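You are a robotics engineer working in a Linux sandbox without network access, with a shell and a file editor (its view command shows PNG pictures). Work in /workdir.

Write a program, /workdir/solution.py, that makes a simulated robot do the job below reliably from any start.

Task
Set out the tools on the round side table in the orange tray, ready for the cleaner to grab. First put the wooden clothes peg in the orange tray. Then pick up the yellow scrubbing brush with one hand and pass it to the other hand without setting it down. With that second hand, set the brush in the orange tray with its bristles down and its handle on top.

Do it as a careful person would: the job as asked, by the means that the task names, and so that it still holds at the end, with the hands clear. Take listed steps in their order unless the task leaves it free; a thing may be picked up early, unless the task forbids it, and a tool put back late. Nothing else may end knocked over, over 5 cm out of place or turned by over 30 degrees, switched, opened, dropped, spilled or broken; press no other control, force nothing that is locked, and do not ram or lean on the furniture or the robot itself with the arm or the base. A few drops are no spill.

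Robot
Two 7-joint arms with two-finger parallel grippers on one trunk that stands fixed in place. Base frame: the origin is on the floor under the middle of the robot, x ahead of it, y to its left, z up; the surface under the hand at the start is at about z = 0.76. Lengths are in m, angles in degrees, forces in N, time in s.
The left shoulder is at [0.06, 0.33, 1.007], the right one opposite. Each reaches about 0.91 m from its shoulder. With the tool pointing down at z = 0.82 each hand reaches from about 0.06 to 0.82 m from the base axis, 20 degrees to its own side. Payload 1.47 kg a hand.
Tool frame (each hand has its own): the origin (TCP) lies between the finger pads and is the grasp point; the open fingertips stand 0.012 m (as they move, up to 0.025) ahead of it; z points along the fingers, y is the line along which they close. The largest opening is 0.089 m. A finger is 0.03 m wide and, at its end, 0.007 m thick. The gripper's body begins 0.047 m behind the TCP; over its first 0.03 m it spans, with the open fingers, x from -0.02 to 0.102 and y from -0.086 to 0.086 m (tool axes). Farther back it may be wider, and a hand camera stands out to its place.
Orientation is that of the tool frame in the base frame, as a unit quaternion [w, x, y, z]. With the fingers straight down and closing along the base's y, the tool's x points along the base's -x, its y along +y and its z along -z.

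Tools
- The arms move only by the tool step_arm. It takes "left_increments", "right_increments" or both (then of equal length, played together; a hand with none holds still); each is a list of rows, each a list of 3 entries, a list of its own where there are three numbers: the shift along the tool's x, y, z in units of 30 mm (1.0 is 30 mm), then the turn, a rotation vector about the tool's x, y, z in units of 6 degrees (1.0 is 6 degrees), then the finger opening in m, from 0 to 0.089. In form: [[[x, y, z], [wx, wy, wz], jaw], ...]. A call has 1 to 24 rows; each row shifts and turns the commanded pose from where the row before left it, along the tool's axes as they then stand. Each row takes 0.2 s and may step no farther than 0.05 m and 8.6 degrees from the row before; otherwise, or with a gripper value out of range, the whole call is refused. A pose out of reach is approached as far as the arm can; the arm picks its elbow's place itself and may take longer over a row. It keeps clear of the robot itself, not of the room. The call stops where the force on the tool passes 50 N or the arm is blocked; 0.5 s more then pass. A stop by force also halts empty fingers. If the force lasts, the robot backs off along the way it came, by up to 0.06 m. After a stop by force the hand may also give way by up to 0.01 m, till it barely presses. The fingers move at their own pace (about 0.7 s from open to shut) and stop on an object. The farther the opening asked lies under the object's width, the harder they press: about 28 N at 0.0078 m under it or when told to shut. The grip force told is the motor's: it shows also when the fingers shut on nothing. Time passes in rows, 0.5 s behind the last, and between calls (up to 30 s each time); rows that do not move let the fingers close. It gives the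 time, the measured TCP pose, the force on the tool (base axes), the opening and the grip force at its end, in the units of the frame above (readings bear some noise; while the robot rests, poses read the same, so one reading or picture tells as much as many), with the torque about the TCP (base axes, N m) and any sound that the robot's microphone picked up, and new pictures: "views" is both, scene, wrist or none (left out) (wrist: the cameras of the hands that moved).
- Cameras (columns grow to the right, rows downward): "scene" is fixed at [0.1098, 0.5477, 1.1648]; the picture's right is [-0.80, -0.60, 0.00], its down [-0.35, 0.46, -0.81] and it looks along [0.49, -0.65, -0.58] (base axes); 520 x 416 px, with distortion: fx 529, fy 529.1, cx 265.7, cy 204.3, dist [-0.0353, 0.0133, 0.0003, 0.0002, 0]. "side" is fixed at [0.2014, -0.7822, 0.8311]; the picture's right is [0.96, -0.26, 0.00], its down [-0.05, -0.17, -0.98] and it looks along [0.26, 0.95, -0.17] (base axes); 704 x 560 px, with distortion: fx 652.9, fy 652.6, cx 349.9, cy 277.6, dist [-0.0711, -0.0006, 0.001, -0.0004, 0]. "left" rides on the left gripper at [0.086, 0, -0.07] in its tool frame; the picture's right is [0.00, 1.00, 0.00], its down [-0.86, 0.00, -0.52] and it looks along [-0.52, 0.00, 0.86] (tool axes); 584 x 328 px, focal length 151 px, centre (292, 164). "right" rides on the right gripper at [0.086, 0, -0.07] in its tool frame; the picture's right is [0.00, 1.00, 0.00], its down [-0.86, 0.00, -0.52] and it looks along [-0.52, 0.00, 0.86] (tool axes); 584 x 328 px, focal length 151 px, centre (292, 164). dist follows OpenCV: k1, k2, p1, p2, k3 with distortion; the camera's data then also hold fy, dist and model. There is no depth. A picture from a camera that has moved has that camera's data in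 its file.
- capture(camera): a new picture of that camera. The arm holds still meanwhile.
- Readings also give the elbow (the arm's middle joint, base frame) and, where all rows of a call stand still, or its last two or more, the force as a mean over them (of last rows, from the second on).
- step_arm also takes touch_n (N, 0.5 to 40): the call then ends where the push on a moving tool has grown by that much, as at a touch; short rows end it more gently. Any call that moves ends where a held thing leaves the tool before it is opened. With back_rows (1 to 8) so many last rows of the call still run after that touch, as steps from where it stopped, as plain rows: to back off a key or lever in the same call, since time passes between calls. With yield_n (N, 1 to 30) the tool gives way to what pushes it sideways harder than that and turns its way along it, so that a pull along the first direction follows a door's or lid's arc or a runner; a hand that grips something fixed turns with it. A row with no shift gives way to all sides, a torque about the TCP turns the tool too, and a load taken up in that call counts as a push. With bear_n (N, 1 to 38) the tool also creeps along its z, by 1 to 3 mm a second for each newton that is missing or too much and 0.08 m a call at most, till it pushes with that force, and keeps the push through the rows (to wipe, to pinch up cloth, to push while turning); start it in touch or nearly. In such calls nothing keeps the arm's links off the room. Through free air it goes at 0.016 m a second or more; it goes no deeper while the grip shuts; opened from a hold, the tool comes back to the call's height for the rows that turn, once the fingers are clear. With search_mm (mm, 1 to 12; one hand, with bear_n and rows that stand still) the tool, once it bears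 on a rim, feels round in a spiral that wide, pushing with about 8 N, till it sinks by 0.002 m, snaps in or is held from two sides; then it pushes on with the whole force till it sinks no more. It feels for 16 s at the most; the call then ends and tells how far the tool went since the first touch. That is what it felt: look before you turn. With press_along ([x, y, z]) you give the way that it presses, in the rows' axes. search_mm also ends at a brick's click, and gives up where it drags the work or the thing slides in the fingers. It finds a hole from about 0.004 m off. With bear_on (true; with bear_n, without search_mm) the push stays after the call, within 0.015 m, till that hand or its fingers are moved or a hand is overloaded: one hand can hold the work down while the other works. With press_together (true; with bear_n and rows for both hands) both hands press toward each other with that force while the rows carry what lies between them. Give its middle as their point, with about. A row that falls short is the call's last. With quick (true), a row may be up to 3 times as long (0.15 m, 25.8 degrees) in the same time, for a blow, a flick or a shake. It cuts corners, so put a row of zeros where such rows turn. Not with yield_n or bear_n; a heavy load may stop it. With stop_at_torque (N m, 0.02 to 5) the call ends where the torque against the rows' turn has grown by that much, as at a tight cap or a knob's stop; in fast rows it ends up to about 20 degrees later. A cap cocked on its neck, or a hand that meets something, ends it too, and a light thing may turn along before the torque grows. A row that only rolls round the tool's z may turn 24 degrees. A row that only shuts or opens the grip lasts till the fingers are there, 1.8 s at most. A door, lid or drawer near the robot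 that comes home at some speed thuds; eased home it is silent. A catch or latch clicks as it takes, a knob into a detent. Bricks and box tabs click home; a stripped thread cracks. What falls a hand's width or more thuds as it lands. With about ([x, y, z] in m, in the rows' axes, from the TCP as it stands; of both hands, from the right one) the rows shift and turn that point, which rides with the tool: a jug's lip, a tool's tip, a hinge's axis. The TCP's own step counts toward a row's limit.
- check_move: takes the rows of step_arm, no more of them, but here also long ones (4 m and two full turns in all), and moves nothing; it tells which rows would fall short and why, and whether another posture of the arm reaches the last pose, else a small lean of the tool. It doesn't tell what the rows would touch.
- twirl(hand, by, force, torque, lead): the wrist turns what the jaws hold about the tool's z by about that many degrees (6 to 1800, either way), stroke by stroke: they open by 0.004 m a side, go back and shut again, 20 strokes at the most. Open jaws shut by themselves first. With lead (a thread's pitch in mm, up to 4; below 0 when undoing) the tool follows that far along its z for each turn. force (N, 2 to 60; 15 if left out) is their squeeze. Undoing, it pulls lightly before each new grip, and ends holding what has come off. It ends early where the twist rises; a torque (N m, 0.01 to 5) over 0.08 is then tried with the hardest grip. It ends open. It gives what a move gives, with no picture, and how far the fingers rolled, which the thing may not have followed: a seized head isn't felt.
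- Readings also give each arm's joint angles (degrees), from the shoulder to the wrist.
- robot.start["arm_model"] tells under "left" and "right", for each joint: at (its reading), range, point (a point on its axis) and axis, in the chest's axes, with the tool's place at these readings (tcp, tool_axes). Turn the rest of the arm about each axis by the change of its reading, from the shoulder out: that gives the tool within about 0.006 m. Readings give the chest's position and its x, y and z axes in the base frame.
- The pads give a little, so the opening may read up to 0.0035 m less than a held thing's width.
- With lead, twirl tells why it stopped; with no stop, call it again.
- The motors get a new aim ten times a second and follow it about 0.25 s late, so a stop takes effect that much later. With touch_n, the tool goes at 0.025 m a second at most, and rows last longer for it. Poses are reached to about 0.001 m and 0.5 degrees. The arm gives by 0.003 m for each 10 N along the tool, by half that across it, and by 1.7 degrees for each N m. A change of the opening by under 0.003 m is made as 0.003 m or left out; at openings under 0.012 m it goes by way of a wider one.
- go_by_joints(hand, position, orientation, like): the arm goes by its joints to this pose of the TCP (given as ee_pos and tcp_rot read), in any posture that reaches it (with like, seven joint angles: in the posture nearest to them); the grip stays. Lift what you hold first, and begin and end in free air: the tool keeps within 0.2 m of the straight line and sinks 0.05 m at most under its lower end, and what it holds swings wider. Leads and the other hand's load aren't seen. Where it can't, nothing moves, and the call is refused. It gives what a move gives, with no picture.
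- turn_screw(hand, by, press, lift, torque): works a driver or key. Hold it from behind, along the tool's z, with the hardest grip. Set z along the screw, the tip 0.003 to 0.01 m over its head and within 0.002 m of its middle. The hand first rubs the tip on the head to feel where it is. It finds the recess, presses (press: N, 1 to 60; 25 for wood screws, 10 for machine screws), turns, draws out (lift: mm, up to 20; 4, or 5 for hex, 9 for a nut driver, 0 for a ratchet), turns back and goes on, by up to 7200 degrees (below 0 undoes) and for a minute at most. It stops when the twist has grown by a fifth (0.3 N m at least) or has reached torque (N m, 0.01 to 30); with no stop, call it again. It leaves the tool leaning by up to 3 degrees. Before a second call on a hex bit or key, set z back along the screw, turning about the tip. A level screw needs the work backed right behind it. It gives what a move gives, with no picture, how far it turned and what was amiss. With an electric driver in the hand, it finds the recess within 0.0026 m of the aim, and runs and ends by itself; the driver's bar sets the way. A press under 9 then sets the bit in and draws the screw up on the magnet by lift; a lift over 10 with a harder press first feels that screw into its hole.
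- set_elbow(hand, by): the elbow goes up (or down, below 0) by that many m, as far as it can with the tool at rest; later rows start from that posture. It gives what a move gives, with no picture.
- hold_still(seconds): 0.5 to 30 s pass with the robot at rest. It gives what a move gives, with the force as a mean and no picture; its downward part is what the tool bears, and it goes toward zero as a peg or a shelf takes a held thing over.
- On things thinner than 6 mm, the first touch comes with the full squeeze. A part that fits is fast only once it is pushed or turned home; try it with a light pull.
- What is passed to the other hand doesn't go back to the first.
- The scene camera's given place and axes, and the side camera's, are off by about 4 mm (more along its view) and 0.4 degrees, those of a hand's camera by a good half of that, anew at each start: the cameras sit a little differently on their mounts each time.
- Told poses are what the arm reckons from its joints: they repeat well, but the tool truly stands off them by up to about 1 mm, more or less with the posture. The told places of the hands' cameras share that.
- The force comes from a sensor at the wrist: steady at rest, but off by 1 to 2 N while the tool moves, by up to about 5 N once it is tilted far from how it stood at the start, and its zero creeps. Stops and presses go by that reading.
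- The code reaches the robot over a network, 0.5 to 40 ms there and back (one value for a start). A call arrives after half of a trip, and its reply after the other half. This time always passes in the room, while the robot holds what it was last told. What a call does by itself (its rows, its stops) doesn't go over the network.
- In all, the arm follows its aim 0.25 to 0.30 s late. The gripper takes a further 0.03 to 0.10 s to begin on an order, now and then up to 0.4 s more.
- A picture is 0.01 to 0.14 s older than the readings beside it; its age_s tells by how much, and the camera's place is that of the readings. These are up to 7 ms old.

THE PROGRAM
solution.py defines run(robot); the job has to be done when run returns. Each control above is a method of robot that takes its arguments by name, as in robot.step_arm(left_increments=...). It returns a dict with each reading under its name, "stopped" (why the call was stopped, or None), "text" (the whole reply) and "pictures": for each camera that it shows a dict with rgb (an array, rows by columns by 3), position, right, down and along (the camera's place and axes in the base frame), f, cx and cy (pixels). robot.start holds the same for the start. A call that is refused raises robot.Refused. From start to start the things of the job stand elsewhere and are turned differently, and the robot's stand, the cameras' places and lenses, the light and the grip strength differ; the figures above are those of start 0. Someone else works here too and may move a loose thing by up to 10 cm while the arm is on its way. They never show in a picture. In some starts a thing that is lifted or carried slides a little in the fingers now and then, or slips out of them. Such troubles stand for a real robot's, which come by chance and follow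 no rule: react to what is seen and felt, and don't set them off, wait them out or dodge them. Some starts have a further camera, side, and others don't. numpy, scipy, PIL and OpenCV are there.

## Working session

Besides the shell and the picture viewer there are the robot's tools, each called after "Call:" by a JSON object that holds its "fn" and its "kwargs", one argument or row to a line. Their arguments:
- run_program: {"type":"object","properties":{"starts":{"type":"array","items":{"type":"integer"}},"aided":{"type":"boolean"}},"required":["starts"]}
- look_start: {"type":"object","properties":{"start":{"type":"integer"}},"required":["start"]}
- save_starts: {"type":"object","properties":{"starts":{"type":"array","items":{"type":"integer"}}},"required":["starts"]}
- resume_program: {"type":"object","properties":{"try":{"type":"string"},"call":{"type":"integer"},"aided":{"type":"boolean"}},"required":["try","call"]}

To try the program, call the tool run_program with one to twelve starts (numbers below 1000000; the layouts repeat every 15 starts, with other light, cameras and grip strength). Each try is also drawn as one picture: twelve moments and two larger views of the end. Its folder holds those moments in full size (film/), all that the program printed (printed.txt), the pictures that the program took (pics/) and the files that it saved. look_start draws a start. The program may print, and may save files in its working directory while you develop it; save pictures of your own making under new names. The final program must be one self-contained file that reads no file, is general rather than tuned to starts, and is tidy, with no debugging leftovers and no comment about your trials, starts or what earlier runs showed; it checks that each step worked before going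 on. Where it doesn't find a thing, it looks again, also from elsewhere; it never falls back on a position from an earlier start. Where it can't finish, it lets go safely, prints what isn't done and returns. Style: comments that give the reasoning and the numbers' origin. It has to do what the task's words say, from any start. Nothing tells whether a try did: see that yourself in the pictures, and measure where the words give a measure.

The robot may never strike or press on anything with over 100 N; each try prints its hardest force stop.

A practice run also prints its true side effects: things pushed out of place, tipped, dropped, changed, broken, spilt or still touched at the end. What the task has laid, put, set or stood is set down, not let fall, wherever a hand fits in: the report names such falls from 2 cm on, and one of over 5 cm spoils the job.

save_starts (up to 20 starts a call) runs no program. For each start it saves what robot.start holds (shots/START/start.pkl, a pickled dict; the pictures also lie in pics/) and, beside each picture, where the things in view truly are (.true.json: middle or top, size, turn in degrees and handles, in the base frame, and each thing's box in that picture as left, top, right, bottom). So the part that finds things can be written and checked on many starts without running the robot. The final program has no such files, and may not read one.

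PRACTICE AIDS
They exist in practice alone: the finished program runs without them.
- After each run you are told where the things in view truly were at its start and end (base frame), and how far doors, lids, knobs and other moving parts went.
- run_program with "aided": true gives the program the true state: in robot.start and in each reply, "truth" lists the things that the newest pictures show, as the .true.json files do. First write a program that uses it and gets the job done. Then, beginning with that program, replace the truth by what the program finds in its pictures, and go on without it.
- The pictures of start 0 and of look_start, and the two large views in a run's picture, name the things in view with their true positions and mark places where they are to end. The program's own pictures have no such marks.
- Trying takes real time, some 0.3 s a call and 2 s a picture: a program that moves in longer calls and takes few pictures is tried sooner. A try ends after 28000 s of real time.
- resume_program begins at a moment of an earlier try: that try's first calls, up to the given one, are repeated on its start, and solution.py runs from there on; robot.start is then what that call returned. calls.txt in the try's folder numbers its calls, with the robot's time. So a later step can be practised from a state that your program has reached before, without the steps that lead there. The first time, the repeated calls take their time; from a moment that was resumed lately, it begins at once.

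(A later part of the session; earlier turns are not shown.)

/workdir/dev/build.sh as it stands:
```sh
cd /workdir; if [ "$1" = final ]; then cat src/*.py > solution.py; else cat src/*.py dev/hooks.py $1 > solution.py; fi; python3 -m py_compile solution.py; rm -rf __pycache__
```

```bash
cd /workdir && cat src/c_move.py src/d_plan.py
```

```text
# ---------------------------------------------------------------------------
# Moving
# ---------------------------------------------------------------------------
class Setback(Exception):
    """A step didn't work out; the job carries on from how things then stand."""


def down(yaw, pitch=0.0, roll=0.0):
    """Tool axes with the fingers down and the camera's side towards `yaw`. The hand
    leans sideways by `roll`, and to the camera's side by `pitch`."""
    return turn("z", yaw) @ turn("x", 180 + roll) @ turn("y", -pitch)


def lean_and_yaw(R):
    """Tool axes as a turn about the vertical, followed by a lean (a rotation vector)."""
    axis = np.cross(-UP, R[:, 2])
    lean = axis / max(np.linalg.norm(axis), 1e-9) * np.arccos(np.clip(-R[2, 2], -1, 1))
    return lean, heading(Rotation.from_rotvec(-lean).apply(R[:, 0]))


def glide(a, b, wrist_end=None, step=0.025):
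    """Poses from a (left out) to b, one for each row, turning the way that doesn't pass the yaw
    `wrist_end`, else the short way. A row may turn by 8.6 degrees; these turn by 7 at most."""
    (lean_a, yaw_a), (lean_b, yaw_b) = lean_and_yaw(a.R), lean_and_yaw(b.R)
    swing = wrap(yaw_b - yaw_a) if wrist_end is None else wrap(yaw_b, wrist_end) - wrap(yaw_a, wrist_end)
    turning = np.hypot(swing, np.degrees(np.linalg.norm(lean_b - lean_a))) * 1.1
    count = int(np.ceil(max(np.linalg.norm(b.p - a.p) / step, turning / 7, 1)))
    return [Pose(a.p + t * (b.p - a.p),
                 Rotation.from_rotvec(lean_a + t * (lean_b - lean_a)).as_matrix() @ down(yaw_a + t * swing))
            for t in np.arange(1, count + 1) / count]


class Arms:
    """The robot's calls in terms of poses."""

    def __init__(self, robot):
        self.robot, self.reading = robot, robot.start
        self.jaw = {hand: min(self.width(hand), 0.089) for hand in HANDS}

    def tool(self, hand):
        w, *xyz = self.reading[hand + "_tcp_rot"]
        return Pose(self.reading[hand + "_ee_pos"], Rotation.from_quat([*xyz, w]).as_matrix())

    def width(self, hand):
        return max(float(self.reading[hand + "_grip_width"]), 0.0)

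    def shape(self, hand):
        return hand_shape(self.width(hand)).at(self.tool(hand))

    def picture(self, hand):
        return self.robot.capture(camera=hand)["pictures"][hand]

    def rows(self, hand, path):
        """In step_arm's units: 30 mm and 6 degrees."""
        steps = [a.inverse() @ b for a, b in zip([self.tool(hand), *path], path)]
        return [[(s.p / 0.03).tolist(), (Rotation.from_matrix(s.R).as_rotvec(degrees=True) / 6).tolist(),
                 float(self.jaw[hand])] for s in steps]

    def reaches(self, hand, path):
        picks = np.unique(np.linspace(0, len(path) - 1, 24).round().astype(int))
        reply = self.robot.check_move(**{hand + "_increments": self.rows(hand, [path[k] for k in picks])})
        return "every row is in reach" in reply["text"]

    def follow(self, hand, path, **guard):
        """Goes along the path; False where the robot stopped or fell short."""
        for first in range(0, len(path), 24):
            part = path[first:first + 24]
            self.reading = self.robot.step_arm(**{hand + "_increments": self.rows(hand, part)}, **guard)
            lag = part[-1].inverse() @ self.tool(hand)
            if self.reading["stopped"] or np.linalg.norm(lag.p) > 0.005 or angle_of(lag.R) > 3:
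                return False
        return True

    def grip(self, hand, jaw):
        """Such a row lasts till the fingers are there."""
        self.jaw[hand] = jaw
        self.follow(hand, [self.tool(hand)])

    def is_flipped(self, hand):
        """With its second or sixth joint bent the other way, an arm doesn't reach all of the table."""
        joints = self.reading[hand + "_joint angles"]
        return joints[1] < 0 or joints[5] < 0

    def change_posture(self, hand, pose, joints):
        *xyz, w = Rotation.from_matrix(pose.R).as_quat().tolist()
        self.reading = self.robot.go_by_joints(hand=hand, position=pose.p.tolist(), orientation=[w, *xyz], like=joints)


# ---------------------------------------------------------------------------
# What is where, and ways that keep clear of it
# ---------------------------------------------------------------------------
# The counter overhangs the side table. Its boxes are given from the floor under the
# table's middle, with x towards the counter, whose edge runs at 45 degrees to the robot.
ROOM_AXES = turn("z", -45)
FURNITURE = np.array([
    [(0.087, -0.390, 0.735), (0.900, 0.390, 0.760)],       # the counter's top
    [(0.126, -0.350, 0.670), (0.900, 0.350, 0.760)],       # its apron
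    [(0.126, -0.330, 0.000), (0.190, -0.275, 0.760)],      # its front legs
    [(0.126, 0.275, 0.000), (0.190, 0.330, 0.760)],
    [(-0.900, 0.340, 0.000), (0.900, 0.900, 2.000)]])      # the wall
ROOMY = 0.010       # room to spare beyond the margins; the cameras place things to about 0.003
SAG = 0.015         # more for the carried brush, which may slide or swing in the fingers

# From the arm's joints: where the elbows tend to stand over the table, and the yaw at
# which the camera then faces the forearm. There the last joint's range ends.
ELBOW = {"left": (0.32, 0.45, 1.02), "right": (0.32, -0.45, 1.00)}
WRIST_END = {"left": 105, "right": 262}

# A way in: from `entry` the tool goes straight to `goal`, with the fingers `jaw` apart.
Dock = namedtuple("Dock", "cost entry goal jaw")


def other(hand):
    return HANDS[hand == "left"]


class Thing:
    def __init__(self, name, shape, least):
        self.name, self.shape, self.least = name, shape, least      # the least mark that counts as seen
        self.pose, self.seen = None, False      # where it last lay; whether the last look showed it
        self.hand = self.hold = self.width = None       # its holder, its pose in that tool's frame
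        self.placed = False


class Scene:
    """What the pictures have shown so far."""

    def __init__(self, arms):
        self.arms = arms
        self.table = self.tray = self.bottle = None
        self.things = self.peg, self.brush = Thing("peg", PEG, PEG_SCORE), Thing("brush", BRUSH, BRUSH_MATCH)
        self.gains, self.votes = {}, 0

    def load(self, hand):
        return next((thing for thing in self.things if thing.hand == hand), None)

    def pose_of(self, thing):
        return self.arms.tool(thing.hand) @ thing.hold if thing.hand else thing.pose

    def covers(self):
        """What may hide the peg, beside the hands."""
        shapes = [] if self.bottle is None else [bottle_shape(self.bottle)]
        if self.pose_of(self.brush) is not None:
            shapes.append(BRUSH.at(self.pose_of(self.brush)))
        return sum(shapes, NOTHING)

    def views(self, *hands):
        robot = self.arms.shape("left") + self.arms.shape("right")
        views = [View(hand, self.arms.picture(hand), robot, self.gains.get(hand, (1, 1, 1))) for hand in hands]
        if self.table is None:
            self.table = find_table(views)
        for view in views:
            if self.table is not None and view.hand not in self.gains:
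                gains = view.white_balance(self.table)
                if gains is not None:
                    self.gains[view.hand] = gains
                    view.classify(gains)
        return views

    def nearby(self, views, thing):
        """The best pose close to where the thing lay, and its mark."""
        if thing is self.brush:
            return refit_brush(views, thing.pose)
        return find_peg(views, thing.pose.p, 0.025, self.covers(), self.tray)

    def anywhere(self, views, thing):
        if thing is self.brush:
            return find_brush(views, self.table, self.tray)
        return find_peg(views, self.table, TABLE_R, self.covers(), self.tray)

    def place_shows(self, views, thing):
        """Whether three quarters of where the thing lay are in a picture, lit and not hidden."""
        points = thing.pose(thing.shape.balls()[0])
        covers = self.covers() if thing is self.peg else NOTHING
        shown = [~view.hidden(points, view.robot + covers, 0.005) & ~behind_wall(view, points, self.tray)
                 & (view.sample(view.val, points) > 0.1) for view in views]
        return np.any(shown, axis=0).mean() > 0.75

    def look(self, *hands):
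        """Takes in all that these hands' cameras show. What they don't show is taken to be where it was."""
        views = self.views(*hands)
        tray = None if self.table is None else find_tray(views, self.table, self.tray)
        if tray is not None:
            # Views from several sides add up to the bottle's place; old ones fade.
            self.tray, self.votes = tray, 0.8 * self.votes + bottle_votes(views, tray)
            self.bottle = tray(BOTTLE_SPOTS[self.votes.argmax()]) if self.votes.max() > 10 else None
        if self.tray is None:
            return
        for thing in (self.brush, self.peg):        # the brush first, since it may hide the peg
            if thing.hand is None:
                self.locate(views, thing)
            elif thing is self.brush:
                hold, mark = find_held_brush(views, self.arms.tool(thing.hand), thing.hold)
                thing.hold = hold if mark > thing.least else thing.hold

    def locate(self, views, thing):
        """A thing is taken to lie elsewhere only where that fits plainly better. For the
        peg, which has look-alikes, its old place must also be seen to be empty."""
        pose, mark = (None, 0) if thing.pose is None else self.nearby(views, thing)
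        if mark < thing.least + 0.3 and (thing.pose is None or thing is self.brush or self.place_shows(views, thing)):
            other_pose, other_mark = self.anywhere(views, thing)
            if other_mark > mark + (0.1 if thing is self.brush else 0.25):
                pose, mark = other_pose, other_mark
        thing.seen = mark > thing.least
        thing.pose = pose if thing.seen else thing.pose

    def confirm(self, views, thing, metres, degrees):
        """Sets the thing's pose right from a close look. False where it shows farther
        off than this, or its place shows empty; what can't be seen hasn't moved."""
        pose, mark = self.nearby(views, thing)
        if mark > thing.least and alike(pose, thing.pose, metres, degrees):
            thing.pose = pose
            return True
        if thing is self.brush and pose is not None:        # deep shadow may take part of its outline
            return mark > thing.least / 2 and alike(pose, thing.pose, metres, degrees)
        return mark <= thing.least and not self.place_shows(views, thing)

    def gaps(self, hand, points):
        """From each point to the nearest thing that the hand mustn't touch, less a margin for that thing."""
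        local = (points - self.table * (1, 1, 0)) @ ROOM_AXES
        gaps = [box_distance(local - (low + high) / 2, (high - low) / 2) - 0.008 for low, high in FURNITURE]
        if self.tray is not None:
            local = self.tray.local(points)
            wall = np.array([TRAY_RIM[0] - TRAY_FLOOR[0], TRAY_H]) / 2      # half its section, flare included
            section = np.c_[box_distance(local[:, :2], TRAY_FLOOR, 0.01), local[:, 2]]
            gaps.append(box_distance(section - wall, wall) - 0.002)
        if self.bottle is not None:
            gaps.append(bottle_shape(self.bottle).distance(points) - 0.008)     # hard to see, easy to knock over
        rest = self.arms.shape(other(hand))
        for thing in self.things:
            if thing.hand != hand and self.pose_of(thing) is not None:
                rest += thing.shape.at(self.pose_of(thing))
        return np.min([*gaps, rest.distance(points) - 0.002], axis=0)


def alike(a, b, metres, degrees):
    """Whether two poses of a long thing agree, whichever end of it counts as the front."""
    return np.linalg.norm(a.p - b.p) < metres and abs(wrap(a.yaw() - b.yaw(), -90, 180)) < degrees


def arm_balls(hand, pose):
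    """The wrist's housing and the forearm: they begin 0.247 behind the TCP, 0.076 towards the elbow."""
    towards = unit(pose.local(ELBOW[hand]) * (1, 1, 0) + 1e-9)
    wrist = pose(0.076 * towards + (0, 0, -0.247))
    return wrist + np.outer((0, 0.06, 0.12, 0.18, 0.24), unit(ELBOW[hand] - wrist)), (0.062, 0.055, 0.05, 0.05, 0.05)


def wrist_cost(hand, pose):
    """Next to nothing, but near the end of the last joint's range."""
    spare = abs(wrap(lean_and_yaw(pose.R)[1] - WRIST_END[hand]))
    return np.inf if spare < 10 else 3 * ramp(spare, 35, 10)


class Mover:
    """Plans and makes the hands' moves through free air."""

    def __init__(self, arms, scene):
        self.arms, self.scene = arms, scene
        self.failed = []        # tool poses at which something went wrong

    def body(self, hand, jaw=None):
        """The hand and what it holds, each as balls in the tool's frame."""
        load = self.scene.load(hand)
        shapes = [hand_shape(self.arms.width(hand) if jaw is None else jaw)]
        return [shape.balls() for shape in shapes + ([load.shape.at(load.hold)] if load else [])]

    def clearance(self, hand, poses, body):
        """The least room at these poses for each part of the body; the arm counts with the hand."""
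        parts = [[(pose(centres), radii) for pose in poses] for centres, radii in body]
        parts[0] += [arm_balls(hand, pose) for pose in poses]
        room = []
        for part in parts:
            points, radii = map(np.concatenate, zip(*part))
            # Fingers and loads are meant to come close to the table, so it only mustn't be cut into.
            depth = (points[:, 2] - radii).min() - TABLE_Z
            room.append(min((self.scene.gaps(hand, points) - radii).min(), depth if depth < -0.002 else np.inf))
        return np.array(room)

    def route(self, hand, goal):
        """The shortest clear path, or None. It may rise, and draw away from the counter, at either end."""
        start, body = self.arms.tool(hand), self.body(hand)
        wanted = np.array([ROOMY, ROOMY + SAG * (self.scene.brush.hand == hand)])[:len(body)]

        def clear(poses, room):
            return (self.clearance(hand, poses, body) >= room).all()

        def exits(end):
            """Poses near an end, each with the room that the rest of the way has to keep."""
            near = np.minimum(self.clearance(hand, [end], body), wanted) - 0.002
            found = [(end, near)]
            for up, away in product((0, 0.02, 0.045, 0.07, 0.11, 0.17, 0.25), (0, 0.06, 0.14)):
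                via = end.moved(up * UP - away * ROOM_AXES[:, 0])
                if up + away and clear([via], wanted) and clear(glide(end, via, step=0.015), near):
                    found.append((via, wanted - 0.002))
            return found

        def length(pair):
            (a, room_a), (b, room_b) = pair
            legs = np.linalg.norm(np.diff([start.p, a.p, b.p, goal.p], axis=0), axis=1)
            # A tight spot is better left by an exit than by the whole way being as tight.
            return legs.sum() + 20 * (wanted - np.minimum(room_a, room_b)).max() * min(legs[1] / 0.1, 1)

        for (a, room_a), (b, room_b) in sorted(product(exits(start), exits(goal)), key=length):
            middle = glide(a, b, WRIST_END[hand])
            if clear(middle, np.minimum(room_a, room_b)):
                return (glide(start, a) if a is not start else []) + middle + (glide(b, goal) if b is not goal else [])
        return None

    def failures(self, goal):
        return sum(np.linalg.norm(goal.p - old.p) < 0.02 and angle_of(goal.R.T @ old.R) < 25 for old in self.failed)

    def best_docks(self, hand, docks):
        """The clear docks, the cheapest first, where lack of room costs too."""
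        docks, bodies = list(docks), {}
        queue = [(dock.cost + wrist_cost(hand, dock.goal) + 1.5 * self.failures(dock.goal), False, k)
                 for k, dock in enumerate(docks)]
        heapq.heapify(queue)
        while queue and queue[0][0] < np.inf:
            cost, rated, k = heapq.heappop(queue)
            dock = docks[k]
            if rated:
                yield dock
                continue
            if dock.jaw not in bodies:
                bodies[dock.jaw] = self.body(hand, dock.jaw)
            room = self.clearance(hand, [dock.entry, *glide(dock.entry, dock.goal)], bodies[dock.jaw]).min()
            if room >= 0:
                heapq.heappush(queue, (cost + 6 * ramp(room, ROOMY, 0) ** 2, True, k))

    def approach(self, hand, docks):
        """Goes to the entry of the best dock that there is a way to, and returns that dock."""
        for dock in islice(self.best_docks(hand, docks), 20):
            path = self.route(hand, dock.entry)
            if path and self.arms.reaches(hand, path + [dock.goal]):
                if not self.arms.follow(hand, path):
                    raise Setback(f"the {hand} hand stopped on its way")
                return dock
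        raise Setback(f"the {hand} hand finds no clear way")

    def travel(self, hand, *poses):
        """Goes to the first of these poses that it can."""
        self.approach(hand, [Dock(k, pose, pose, self.arms.width(hand)) for k, pose in enumerate(poses)])
```

```bash
cd /workdir && cat src/e_job.py
```

```text
# ---------------------------------------------------------------------------
# Grips and places
# ---------------------------------------------------------------------------
HOVER = 0.09            # a grip is entered from this far back, where the camera has the whole thing in view
CARRY = 0.04            # loads stay low, so that one that slips out doesn't fall far
GRIP_OFFSET = 0.025     # from the handle's middle: the first hand leaves room for the second
MEETING_YAW = 235       # at the hand-over the brush points from the tray's side to the right arm's


def grip_dock(cost, R, point, jaw):
    return Dock(cost, Pose(point - HOVER * R[:, 2], R), Pose(point, R), jaw)


def turn_cost(hand, R, yaw):
    """One for half a turn from this yaw."""
    return abs(wrap(lean_and_yaw(R)[1], WRIST_END[hand]) - wrap(yaw, WRIST_END[hand])) / 180


def peg_grips(hand, peg, yaw_now):
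    """Across the peg where the fingers fit beside it, else from end to end."""
    across = [(0.5 * (offset != 0) + 0.5 * (jaw < 0.04), 0, offset, jaw, PEG_W)
              for offset in (0, -0.015, 0.015) for jaw in (0.04, 0.028)]
    for (cost, skew, offset, jaw, width), side, pitch in product(
            across + [(2.0, 90, 0, 0.089, PEG_L)], (0, 180), (0, -10, 10, -20, 20, -30, 30, -40, -50, -60)):
        R = down(peg.yaw() + skew + side, pitch)
        # A leaning hand pinches with the lower corner of its 0.03 wide pads, which
        # is to end 2.5 mm over the ground once they have closed.
        pinch = R @ (0.011 * np.sign(pitch) * ramp(abs(pitch), 0, 25), 0, tip_reach(width) - 0.003)
        corner = R @ (0.015 * np.sign(pitch), 0, tip_reach(width))
        point = peg((offset, 0, 0)) - (*pinch[:2], corner[2] + PEG_H / 2 - 0.0025)
        yield grip_dock(cost + abs(pitch) / 20 + turn_cost(hand, R, yaw_now), R, point, jaw)


def first_grips(brush):
    """The right hand takes one half of the handle, with its camera and its lean to that end."""
    for end, pitch, roll, jaw in product((1, -1), (15, 25, 35, 45, 60, 5), (0, 15, -15, 30, -30, 45, -45), (0.06, 0.045)):
        R = brush.R @ down(90 - 90 * end, pitch, roll)
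        cost = abs(pitch - 15) / 20 + abs(roll) / 8 + (jaw < 0.06) + turn_cost("right", R, MEETING_YAW)
        yield grip_dock(cost, R, brush(BAR + (end * GRIP_OFFSET, 0, 0)), jaw)


def held_end(hold):
    """Which end of the brush the holding hand's camera is at: 1 for the nose."""
    return np.sign(hold.R[0, 0])


def meetings(table, hold, jaw):
    """The brush level and low over the open part of the table, between the tray and the counter."""
    for x, y, rise, twist in product((-0.135, -0.16, -0.11), (-0.065, -0.04, -0.09), (0, 0.03, 0.08), (0, -15, -30, 12)):
        yaw = MEETING_YAW + twist + 90 - 90 * held_end(hold)
        pose = flat_pose(table[0] + x, table[1] + y, TABLE_Z + CARRY + rise, yaw) @ hold.inverse()
        yield Dock(40 * np.hypot(x + 0.135, y + 0.065) + 50 * rise + abs(twist) / 10, pose, pose, jaw)


def second_grips(brush, hold):
    """The left hand takes the other half. It leans far back with its camera on top, so that
    the two hands make a V. The pads are 0.03 wide; 0.055 and more apart they don't meet."""
    end = held_end(hold)
    taken = end * (hold.inverse().p - BAR)[0]
    for gap, pitch in product((0.060, 0.055, 0.066), (55, 48, 62, 70)):
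        if gap - taken < 0.054:         # the handle's end
            R = brush.R @ down(90 - 90 * end, -pitch)
            yield grip_dock(100 * abs(gap - 0.060) + abs(pitch - 55) / 15, R,
                            brush(BAR + (end * (taken - gap), 0, 0)), 0.06)


def middle_grips(hand, brush, yaw_now):
    """For a brush that has already been passed on."""
    for side, offset, pitch, roll, jaw in product((0, 180), (0, -0.025, 0.025), (0, -15, 15, -30, 30, -45, -60),
                                                  (0, 20, -20, 40, -40), (0.06, 0.045)):
        R = brush.R @ down(side, pitch, roll)
        cost = 20 * abs(offset) + abs(pitch) / 20 + abs(roll) / 8 + (jaw < 0.06) + turn_cost(hand, R, yaw_now)
        yield grip_dock(cost, R, brush(BAR + (offset, 0, 0)), jaw)


def release_jaw(thing):
    return min(thing.width + 0.02, 0.089)


def place_dock(cost, thing, pose, rise):
    goal = pose @ thing.hold.inverse()
    return Dock(cost, goal.moved(rise * UP), goal, release_jaw(thing))


def tray_places(scene, thing, yaw_now):
    """The peg goes along the tray's long side that the bottle is on, at the other end.
    That leaves the rest of the floor to the brush."""
    tray = scene.tray
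    side = (1, 1) if scene.bottle is None else np.sign(tray.local(scene.bottle)[:2])
    best, z = ((-0.045, 0.055), PEG_H / 2) if thing is scene.peg else ((0, -0.025), 0)
    rise = TRAY_H + ROOMY + SAG * (thing is scene.brush)
    for dx, dy, skew in product(np.arange(-3, 4) * 0.012, np.arange(-3, 4) * 0.01, range(0, 360, 15)):
        x, y, _ = tray((*(np.multiply(best, side) + (dx, dy)), 0))
        dock = place_dock(0, thing, flat_pose(x, y, FLOOR_Z + z, tray.yaw() + skew), rise)
        yield dock._replace(cost=50 * np.hypot(dx, dy) + abs(wrap(skew, -90, 180)) / 30
                            + 3 * turn_cost(thing.hand, dock.goal.R, yaw_now))


def table_places(scene, thing):
    """Any free place on the table, the nearer the better."""
    now = scene.pose_of(thing)
    for x, y, _ in grid(scene.table, 0.18, 0.03, 0).reshape(-1, 3):
        if np.hypot(x - scene.table[0], y - scene.table[1]) < 0.19:
            z = ground_under((x, y, 0), scene.tray) + (PEG_H / 2 if thing is scene.peg else 0)
            yield place_dock(10 * np.hypot(x - now.p[0], y - now.p[1]), thing, flat_pose(x, y, z, now.yaw()), 0.03)


# ---------------------------------------------------------------------------
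# The job
# ---------------------------------------------------------------------------
# Out of the other hand's way and over the counter's height, with the cameras facing the table.
REST = {"left": Pose((0.45, 0.29, 0.84), down(165)), "right": Pose((0.45, -0.29, 0.84), down(205))}
REST_JOINTS = [-85, 40, 95, 138, -50, 58, -155]     # about how either arm stands there, its elbow up and out
# Further places to look from: (x, y, z) from the middle of the table's top, yaw and pitch.
LOOKOUTS = (((-0.14, 0.00, 0.20), 180, 0), ((-0.10, 0.13, 0.22), 150, 0), ((-0.17, -0.07, 0.17), 140, 25),
            ((-0.05, 0.16, 0.27), 215, 0), ((-0.20, 0.00, 0.22), 30, 0))
SETBACKS = 8


class Job:
    def __init__(self, robot):
        self.arms = Arms(robot)
        self.scene = Scene(self.arms)
        self.mover = Mover(self.arms, self.scene)
        self.troubles = (Setback, robot.Refused)
        self.passed, self.setbacks = False, 0

    def yaw(self, hand):
        return lean_and_yaw(self.arms.tool(hand).R)[1]

    def unflip(self, hand):
        """From the rest pose. The hand may swing 0.2 wide, so it first goes up and away from the wall."""
        arms = self.arms
        if arms.is_flipped(hand):
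            high = Pose(REST[hand].p * (1, 0.75, 1) + (-0.02, 0, 0.12), REST[hand].R)
            if arms.follow(hand, glide(arms.tool(hand), high)):
                with suppress(self.troubles):       # refused, it goes on in the posture it has
                    arms.change_posture(hand, high, REST_JOINTS)
            arms.follow(hand, glide(arms.tool(hand), REST[hand], WRIST_END[hand]))

    def get_ready(self):
        """Finds the table. Till then the hands keep over the counter's height, where the air is free."""
        arms = self.arms
        for hand in HANDS:
            start = arms.tool(hand)
            high = start.moved(max(REST[hand].p[2] - start.p[2], 0) * UP)
            arms.follow(hand, glide(start, high) + glide(high, REST[hand], WRIST_END[hand]))
        for hand in HANDS:
            self.unflip(hand)
        for shift in ((0, 0, 0), (0.1, -0.1, 0.05), (-0.05, -0.15, 0.1)):
            if any(shift):
                arms.follow("left", glide(arms.tool("left"), REST["left"].moved(shift)))
            self.scene.look(*HANDS)
            if self.scene.tray is not None:
                return
            self.scene.table = None
        raise Setback("the table with the tray isn't in view")

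    def park(self, hand):
        if np.linalg.norm(self.arms.tool(hand).p - REST[hand].p) > 0.01:
            self.mover.travel(hand, REST[hand], REST[hand].moved((-0.06, 0, 0.06)))

    def find(self, hand, thing):
        """Looks for a lying thing from one lookout after another, beginning with a new one after setbacks."""
        scene = self.scene
        self.park(other(hand))
        poses = [Pose(scene.table + offset, down(yaw, pitch)) for offset, yaw, pitch in LOOKOUTS]
        first = self.setbacks // 3 % len(poses)
        poses = poses[first:] + poses[:first]
        # From here all of the tray lies ahead of the fingers. It comes first for what should be in there.
        over_tray = Pose(scene.tray.p + (-0.02, 0, 0.22), down(180))
        poses.insert(0 if thing.pose is not None and self.in_tray(thing) else 1, over_tray)
        for pose in poses:
            with suppress(Setback):
                self.mover.travel(hand, pose, pose.moved(0.08 * UP))
                if self.arms.jaw[hand] < 0.08:      # wide open, the fingers hide the least
                    self.arms.grip(hand, 0.089)
                scene.look(*HANDS)
                if thing.seen:
                    return
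        thing.pose = None
        raise Setback(f"the {thing.name} isn't in view")

    def check_loads(self):
        """A thing that has slipped out lets the fingers shut."""
        for thing in self.scene.things:
            if thing.hand and self.arms.width(thing.hand) < 0.5 * min(thing.width, 0.02):
                thing.hand, thing.pose, thing.seen = None, None, False
                raise Setback(f"the {thing.name} slipped out")

    @contextmanager
    def inside(self, hand, dock):
        """After a setback between a dock's entry and its goal, the hand goes back the way it came."""
        try:
            yield
        except Setback:
            self.mover.failed.append(dock.goal)
            if not self.scene.load(hand) and self.arms.jaw[hand] < dock.jaw:
                self.arms.grip(hand, dock.jaw)
            self.arms.follow(hand, glide(self.arms.tool(hand), dock.entry))
            raise

    def feel_in(self, hand, goal):
        """Goes the last of the way slowly. The force reading wanders by 2 N; at twice that it stops."""
        self.arms.follow(hand, glide(self.arms.tool(hand), goal, step=0.005), touch_n=4)
        if np.linalg.norm(self.arms.tool(hand).p - goal.p) > 0.004:
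            raise Setback(f"the {hand} hand met something on its way in")

    def close_on(self, hand, thing, width):
        self.arms.grip(hand, 0.0)
        if abs(self.arms.width(hand) - width) > 0.006:
            raise Setback(f"the {hand} hand missed the {thing.name}")

    def look_closely(self, hand, thing, metres, degrees):
        """The brush, as a neighbour, only has to be about where the grip was planned for."""
        scene, views = self.scene, self.scene.views(hand)
        if thing is scene.peg and scene.brush.pose is not None:
            known = scene.brush.pose
            if not scene.confirm(views, scene.brush, 0.02, 15):
                raise Setback("the brush has moved")
            scene.brush.pose = known
        if not scene.confirm(views, thing, metres, degrees):
            raise Setback(f"the {thing.name} has moved")

    def grips(self, hand, thing):
        if thing is self.scene.peg:
            return peg_grips(hand, thing.pose, self.yaw(hand))
        return middle_grips(hand, thing.pose, self.yaw(hand)) if self.passed else first_grips(thing.pose)

    def brush_blocks_peg(self):
        peg, brush = self.scene.things
        beside = not brush.hand and brush.pose is not None and np.linalg.norm(brush.pose.p - peg.pose.p) < 0.2
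        return beside and next(self.mover.best_docks("left", self.grips("left", peg)), None) is None

    def pick(self, hand, thing):
        arms, scene = self.arms, self.scene
        self.find(hand, thing)
        if thing is scene.peg and self.brush_blocks_peg():
            # Then the brush is picked up early, and waits in the right hand.
            hand, thing = "right", scene.brush
            self.find(hand, thing)
        with self.inside(hand, self.mover.approach(hand, self.grips(hand, thing))):
            self.look_closely(hand, thing, 0.015, 15)
        dock = self.mover.approach(hand, self.grips(hand, thing))       # the same, set right by the closer look
        arms.grip(hand, dock.jaw)
        with self.inside(hand, dock):
            # It is looked at once more before the fingers pass its sides, and before they close.
            # Open, they leave it 0.008 and more to either side.
            for pose in (dock.goal.moved(-0.04 * dock.goal.R[:, 2]), dock.goal):
                self.feel_in(hand, pose)
                self.look_closely(hand, thing, 0.008, 10)
            self.close_on(hand, thing, BAR_W if thing is scene.brush else PEG_L if dock.jaw > PEG_L else PEG_W)
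        thing.hand, thing.hold, thing.width = hand, arms.tool(hand).inverse() @ thing.pose, arms.width(hand)
        arms.follow(hand, glide(arms.tool(hand), arms.tool(hand).moved(0.012 * UP)))

    def pass_brush(self):
        arms, scene, brush = self.arms, self.scene, self.scene.brush
        self.park("left")
        # It may slide in the fingers, so each hand aims anew from a second look.
        for _ in range(2):
            scene.look(*HANDS)
            self.mover.approach("right", meetings(scene.table, brush.hold, brush.width))
            self.check_loads()
        arms.grip("left", 0.06)
        for _ in range(2):
            scene.look(*HANDS)
            dock = self.mover.approach("left", second_grips(scene.pose_of(brush), brush.hold))
            self.check_loads()
        with self.inside("left", dock):
            self.feel_in("left", dock.goal)
            self.check_loads()
            self.close_on("left", brush, BAR_W)
        brush.hold = arms.tool("left").inverse() @ scene.pose_of(brush)
        brush.hand, brush.width, self.passed = "left", arms.width("left"), True
        arms.grip("right", 0.06)
        tool = arms.tool("right")
        self.mover.travel("right", tool.moved(-HOVER * tool.R[:, 2]), tool.moved(HOVER * UP))

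    def set_down(self, thing, places):
        """Lowers the thing till the ground bears it, and lets go."""
        arms, hand = self.arms, thing.hand
        for _ in range(2):
            self.check_loads()
            self.scene.look(*HANDS)
            self.park(other(hand))
            dock = self.mover.approach(hand, places())
        with self.inside(hand, dock):
            # Short rows keep the push small. A thing that hangs askew touches early, and
            # is pushed a little harder to lay it flat.
            for newtons in (3, 8):
                self.check_loads()
                arms.follow(hand, glide(arms.tool(hand), dock.goal.moved(-0.02 * UP), step=0.003), touch_n=newtons)
                if arms.tool(hand).p[2] < dock.goal.p[2] + 0.005:
                    break
            self.check_loads()
            if arms.tool(hand).p[2] > dock.goal.p[2] + 0.018:
                raise Setback(f"the {thing.name} met something over the ground")
        thing.pose, thing.hand = self.scene.pose_of(thing), None
        thing.pose = flat_pose(*thing.pose.p[:2], (dock.goal @ thing.hold).p[2], thing.pose.yaw())
        arms.grip(hand, dock.jaw)
        arms.follow(hand, glide(arms.tool(hand), dock.entry))

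    def in_tray(self, thing):
        ends = self.scene.tray.local(thing.pose([(-0.03, 0, 0), (0.03, 0, 0)]))
        return (box_distance(ends[:, :2], TRAY_FLOOR) < 0.003).all()

    def put_in_tray(self, thing):
        hand = thing.hand
        self.set_down(thing, lambda: tray_places(self.scene, thing, self.yaw(hand)))
        self.find(hand, thing)
        thing.placed = self.in_tray(thing) and thing.pose.tilt() < 15
        if not thing.placed:
            raise Setback(f"the {thing.name} didn't come to lie in the tray")

    def step(self):
        """Does what comes next; False when all is done."""
        scene = self.scene
        if scene.tray is None:
            self.get_ready()
        self.check_loads()
        thing = next((thing for thing in scene.things if not thing.placed), None)
        if thing is None:
            return False
        if thing.hand is None:
            self.pick("left" if thing is scene.peg or self.passed else "right", thing)
        elif thing.hand == "right":
            self.pass_brush()
        else:
            self.put_in_tray(thing)
        return True

    def finish(self):
        """Sets down what a hand still holds, and takes the hands away."""
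        for thing in self.scene.things:
            for _ in range(3):
                if thing.hand:
                    with suppress(self.troubles):
                        self.set_down(thing, lambda: table_places(self.scene, thing))
        for hand in HANDS:
            if self.scene.table is not None:
                with suppress(self.troubles):
                    self.park(hand)

    def run(self):
        while self.setbacks < SETBACKS:
            try:
                if not self.step():
                    break
            except self.troubles as trouble:
                self.setbacks += 1
                print(f"Setback: {trouble}.")
        self.finish()
        undone = [f"the {thing.name} isn't in the tray" for thing in self.scene.things if not thing.placed]
        if not self.passed:
            undone.append("the brush wasn't passed to the other hand")
        print(f"Not done: {'; '.join(undone)}." if undone else "Done.")


def run(robot):
    Job(robot).run()
```

```bash
cd /workdir && sed -i 's/^SETBACKS = 8/SETBACKS = 16/' src/e_job.py && sh dev/build.sh final && cat dev/hooks.py dev/f_drop.py && ls dev runs | head -150
```

```text
# ---- dev hooks
import time as _time, pickle as _pk, traceback as _tb
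_LOG=open('log.txt','w');_ST={'t':0,'truth':{},'n':0};_SH=[]
def _log(*a): print(f"{_ST['t']:6.1f}",*a,file=_LOG,flush=True)
def _f(p): return 'None' if p is None else f"{(p.p*1000).round().astype(int).tolist()} y{p.yaw():.0f} t{p.tilt():.0f}"
def _tf(p):
    l,y=lean_and_yaw(p.R);return f"{(p.p*1000).round().astype(int).tolist()} y{y%360:.0f} l{np.degrees(np.linalg.norm(l)):.0f}"
def _err(name,p):
    t=_ST['truth'].get(name)
    if t is None or p is None:return _f(p)
    c=p((0,0,.042)) if 'brush' in name else p.p
    return f"err{((c-t['centre'])*1000).round().astype(int).tolist()} y{wrap(p.yaw()-t['yaw'],*((-180,360) if 'brush' in name else (-90,180))):.0f} t{p.tilt():.0f}/{t['tilt']}"
class _Rob:
    def __init__(s,r): s.r=r;s.start=r.start;s.Refused=r.Refused;s.note(r.start)
    def note(s,d):
        _ST['t']=d.get('t',_ST['t'])
        for t in d.get('truth',[]):
            if t['name'] in('clothes peg','scrubbing brush','plastic tray','spray bottle'):_ST['truth'][t['name']]=t
    def __getattr__(s,n):
        def call(**k):
            d=getattr(s.r,n)(**k);s.note(d);_ST['n']+=1
            if n=='check_move':
                if 'every row is in reach' not in d['text']:_log('  check',d['text'][:260])
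            elif n!='capture':
                h='left' if 'left_increments' in k or k.get('hand')=='left' else 'right'
                w,*x=d[h+'_tcp_rot'];P=Pose(d[h+'_ee_pos'],Rotation.from_quat([*x,w]).as_matrix())
                snd=[l for l in d['text'].split('\n') if 'sound' in l or 'heard' in l]
                _log(f"  #{_ST['n']}",h[0],len(k.get(h+'_increments',[])),_tf(P),'w',round(d[h+'_grip_width']*1000,1),'F',np.round(d[h+'_wrist_force']).astype(int).tolist(),np.round(d[h+'_joint angles']).astype(int).tolist(),'e',round(d[h+'_elbow'][2],2),(d['stopped'] or '')[:130],*snd)
            return d
        return call
def _wrapf(name,fmt):
    f=globals()[name]
    def g(*a,**k):
        r=f(*a,**k);_log('   ',name,''.join(v.hand[0] for v in a[0]),fmt(r,a));return r
    globals()[name]=g
_wrapf('find_peg',lambda r,a:f"{_err('clothes peg',r[0])} s{r[1]:.2f}")
_wrapf('find_brush',lambda r,a:f"{_err('scrubbing brush',r[0])} m{r[1]:.2f}")
_wrapf('refit_brush',lambda r,a:f"{_err('scrubbing brush',r[0])} m{r[1]:.2f}")
_wrapf('find_held_brush',lambda r,a:f"{_err('scrubbing brush',a[1]@r[0])} m{r[1]:.2f} was {_err('scrubbing brush',a[1]@a[2])}")
_wrapf('find_tray',lambda r,a:_err('plastic tray',r))
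_wrapf('find_table',lambda r,a:r)
def _wrapm(cls,name):
    f=getattr(cls,name)
    def g(s,*a,**k):
        _log(name,*[getattr(x,'name',x) for x in a if isinstance(x,(str,Thing))])
        try:return f(s,*a,**k)
        except Setback as e:_log('SETBACK',e);raise
    setattr(cls,name,g)
for _n in('pick','pass_brush','put_in_tray'):_wrapm(Job,_n)
_ap=Mover.approach
def _approach(s,hand,docks):
    t=_time.process_time();d=_ap(s,hand,docks)
    _log('  dock',hand[0],f"c{d.cost:.1f}",_tf(d.goal),'jaw',round(d.jaw,3),'room',round(1000*s.clearance(hand,[d.entry,*glide(d.entry,d.goal)],s.body(hand,d.jaw)).min()),f"cpu{_time.process_time()-t:.1f}");return d
Mover.approach=_approach
_vw=Scene.views
def _views(s,*hands):
    pics={};pf=s.arms.picture
    def pic(h):pics[h]=pf(h);return pics[h]
    s.arms.picture=pic;v=_vw(s,*hands);del s.arms.picture
    rd={k:x for k,x in s.arms.reading.items() if k not in('pictures','text','truth')}
    P=lambda p:None if p is None else (p.p,p.R)
    _SH.append(dict(rd,pictures=pics,truth=dict(_ST['truth']),gains=dict(s.gains),table=s.table,tray=P(s.tray),bottle=s.bottle,things=[(t.hand,P(t.hold),P(t.pose)) for t in s.things]))
    _log('  view',len(_SH)-1);return v
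Scene.views=_views
_run=run
def run(robot):
    try:_run(_Rob(robot))
    finally:_pk.dump(_SH,open('views.pkl','wb'))

# practice fault: open the fingers once, part of the way along a carry of the brush
_fo=Arms.follow;_D={'done':False}
_rng=np.random.default_rng()
_bp=Job.brush_blocks_peg
_init=Job.__init__
def _i(s,r):_init(s,r);_D['job']=s;_D['who']='left' if _rng.random()<.75 else 'right'
Job.__init__=_i
def _follow(s,hand,path,**g):
    j=_D['job'];th=j.scene.brush
    if not _D['done'] and th.hand==hand==_D['who'] and len(path)>5 and not g:
        _D['done']=True;k=int(_rng.integers(2,len(path)));rows=s.rows(hand,path[:min(k+2,24)])
        for r in rows[k-1:]:r[2]=.034
        s.reading=s.robot.step_arm(**{hand+'_increments':rows});s.reading=s.robot.hold_still(seconds=1);s.grip(hand,0.0)
        _log('DROP',k,len(path));return False
    return _fo(s,hand,path,**g)
Arms.follow=_follow
SETBACKS=4
dev:
base.py
build.sh
col.py
ev.py
evb.py
evb2.py
evh.py
evh2.py
evm.py
evpeg.py
evt.py
exp1.py
f_drop.py
fitshape.py
fitshape2.py
grip.py
hooks.py
lib.py
lst.py
m1.png
m2.png
m3.png
mc.py
mont.py
pr.sh
room.py
slides.py
summ.py
t.py
tunepeg.py
tunepeg2.py
vw.py

runs:
002_start3
005_start3
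006_start18
006_start33
006_start48
006_start63
006_start78
006_start93
007_start3
008_start3
009_start3
010_start3
011_start0
011_start1
011_start10
011_start11
011_start14
011_start2
011_start4
011_start5
011_start6
011_start7
011_start8
011_start9
012_start1
012_start12
012_start13
012_start2
012_start33
012_start93
013_start100
013_start101
013_start102
013_start103
013_start104
013_start105
013_start106
013_start107
013_start108
013_start109
013_start110
013_start111
014_start111
014_start112
014_start113
014_start114
014_start115
014_start116
014_start117
014_start118
014_start119
014_start120
014_start121
014_start122
015_start130
015_start131
015_start132
015_start133
015_start134
015_start135
015_start136
015_start137
```

Call:
{"fn": "run_program", "kwargs": {
  "starts": [200,201,202]
}}

```text
start 200: the program ran to its end; ended at 120 s after 110 calls; force stops 0; side effects: none; picture: runs/016_start200/film.png
truly, at the start (base frame, m): clothes peg middle [0.466, -0.023, 0.526], turned -44.0 degrees; orange tray top [0.566, 0.128, 0.524], turned -57.0 degrees; scrubbing brush middle [0.368, -0.063, 0.563], turned -53.0 degrees; spray head middle [0.671, 0.084, 0.621], turned 62.0 degrees; clear spray bottle trigger middle [0.662, 0.068, 0.675], turned to -0.0 degrees (shut 0.0, open 20.0); plastic tray middle [0.566, 0.128, 0.543], turned -57.0 degrees; spray bottle middle [0.675, 0.091, 0.596], turned 62.0 degrees; round side table middle [0.578, -0.004, 0.261], turned -45.0 degrees
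truly, at the end (base frame, m): clothes peg middle [0.573, 0.193, 0.529], turned -42.0 degrees; orange tray top [0.566, 0.128, 0.524], turned -57.0 degrees; scrubbing brush middle [0.545, 0.117, 0.566], turned 123.0 degrees; spray head middle [0.671, 0.084, 0.621], turned 62.0 degrees; clear spray bottle trigger middle [0.662, 0.068, 0.675], turned to -0.0 degrees (shut 0.0, open 20.0); plastic tray middle [0.566, 0.128, 0.543], turned -57.0 degrees; spray bottle middle [0.675, 0.091, 0.596], turned 62.0 degrees
truly, parts that move: clear spray bottle trigger turns from 0 (shut) to 20 (open) degrees: -0 at the start, -0 to -0 on the way, -0 at the end; floor bin lid turns from 0 (shut) to 98 (open) degrees: -0 at the start, -0 to -0 on the way, -0 at the end
Setback: the brush has moved.
Done.

start 201: the program ran to its end; ended at 118 s after 100 calls; force stops 0; side effects: none; picture: runs/016_start201/film.png
truly, at the start (base frame, m): clothes peg middle [0.499, -0.087, 0.526], turned -53.0 degrees; orange tray top [0.565, 0.128, 0.524], turned -57.0 degrees; scrubbing brush middle [0.359, -0.029, 0.563], turned 136.0 degrees; spray head middle [0.67, 0.084, 0.621], turned 62.0 degrees; clear spray bottle trigger middle [0.661, 0.069, 0.675], turned to -0.0 degrees (shut 0.0, open 20.0); plastic tray middle [0.565, 0.128, 0.543], turned -57.0 degrees; spray bottle middle [0.674, 0.092, 0.596], turned 62.0 degrees; round side table middle [0.578, -0.003, 0.261], turned -45.0 degrees
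truly, at the end (base frame, m): clothes peg middle [0.567, 0.203, 0.529], turned -56.0 degrees; orange tray top [0.565, 0.128, 0.524], turned -57.0 degrees; scrubbing brush middle [0.541, 0.121, 0.566], turned -57.0 degrees; spray head middle [0.67, 0.084, 0.621], turned 62.0 degrees; clear spray bottle trigger middle [0.661, 0.069, 0.675], turned to -0.0 degrees (shut 0.0, open 20.0); plastic tray middle [0.565, 0.128, 0.543], turned -57.0 degrees; spray bottle middle [0.674, 0.092, 0.596], turned 62.0 degrees
truly, parts that move: clear spray bottle trigger turns from 0 (shut) to 20 (open) degrees: -0 at the start, -0 to -0 on the way, -0 at the end; floor bin lid turns from 0 (shut) to 98 (open) degrees: -0 at the start, -0 to -0 on the way, -0 at the end
Done.

start 202: the program ran to its end; ended at 111 s after 96 calls; force stops 0; side effects: none; picture: runs/016_start202/film.png
truly, at the start (base frame, m): clothes peg middle [0.435, -0.026, 0.526], turned -128.0 degrees; orange tray top [0.635, 0.129, 0.524], turned -57.0 degrees; scrubbing brush middle [0.557, -0.115, 0.563], turned 126.0 degrees; spray head middle [0.74, 0.085, 0.621], turned 62.0 degrees; clear spray bottle trigger middle [0.731, 0.069, 0.675], turned to -0.0 degrees (shut 0.0, open 20.0); plastic tray middle [0.635, 0.129, 0.543], turned -57.0 degrees; spray bottle middle [0.744, 0.093, 0.596], turned 62.0 degrees; round side table middle [0.648, -0.003, 0.261], turned -45.0 degrees
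truly, at the end (base frame, m): clothes peg middle [0.649, 0.204, 0.529], turned -88.0 degrees; orange tray top [0.635, 0.129, 0.524], turned -57.0 degrees; scrubbing brush middle [0.615, 0.116, 0.566], turned -57.0 degrees; spray head middle [0.74, 0.085, 0.621], turned 62.0 degrees; plastic tray middle [0.635, 0.129, 0.543], turned -57.0 degrees; clear spray bottle trigger middle [0.731, 0.069, 0.675], turned to -0.0 degrees (shut 0.0, open 20.0); spray bottle middle [0.744, 0.093, 0.596], turned 62.0 degrees
truly, parts that move: clear spray bottle trigger turns from 0 (shut) to 20 (open) degrees: -0 at the start, -0 to -0 on the way, -0 at the end; floor bin lid turns from 0 (shut) to 98 (open) degrees: -0 at the start, -0 to -0 on the way, -0 at the end
Done.
```

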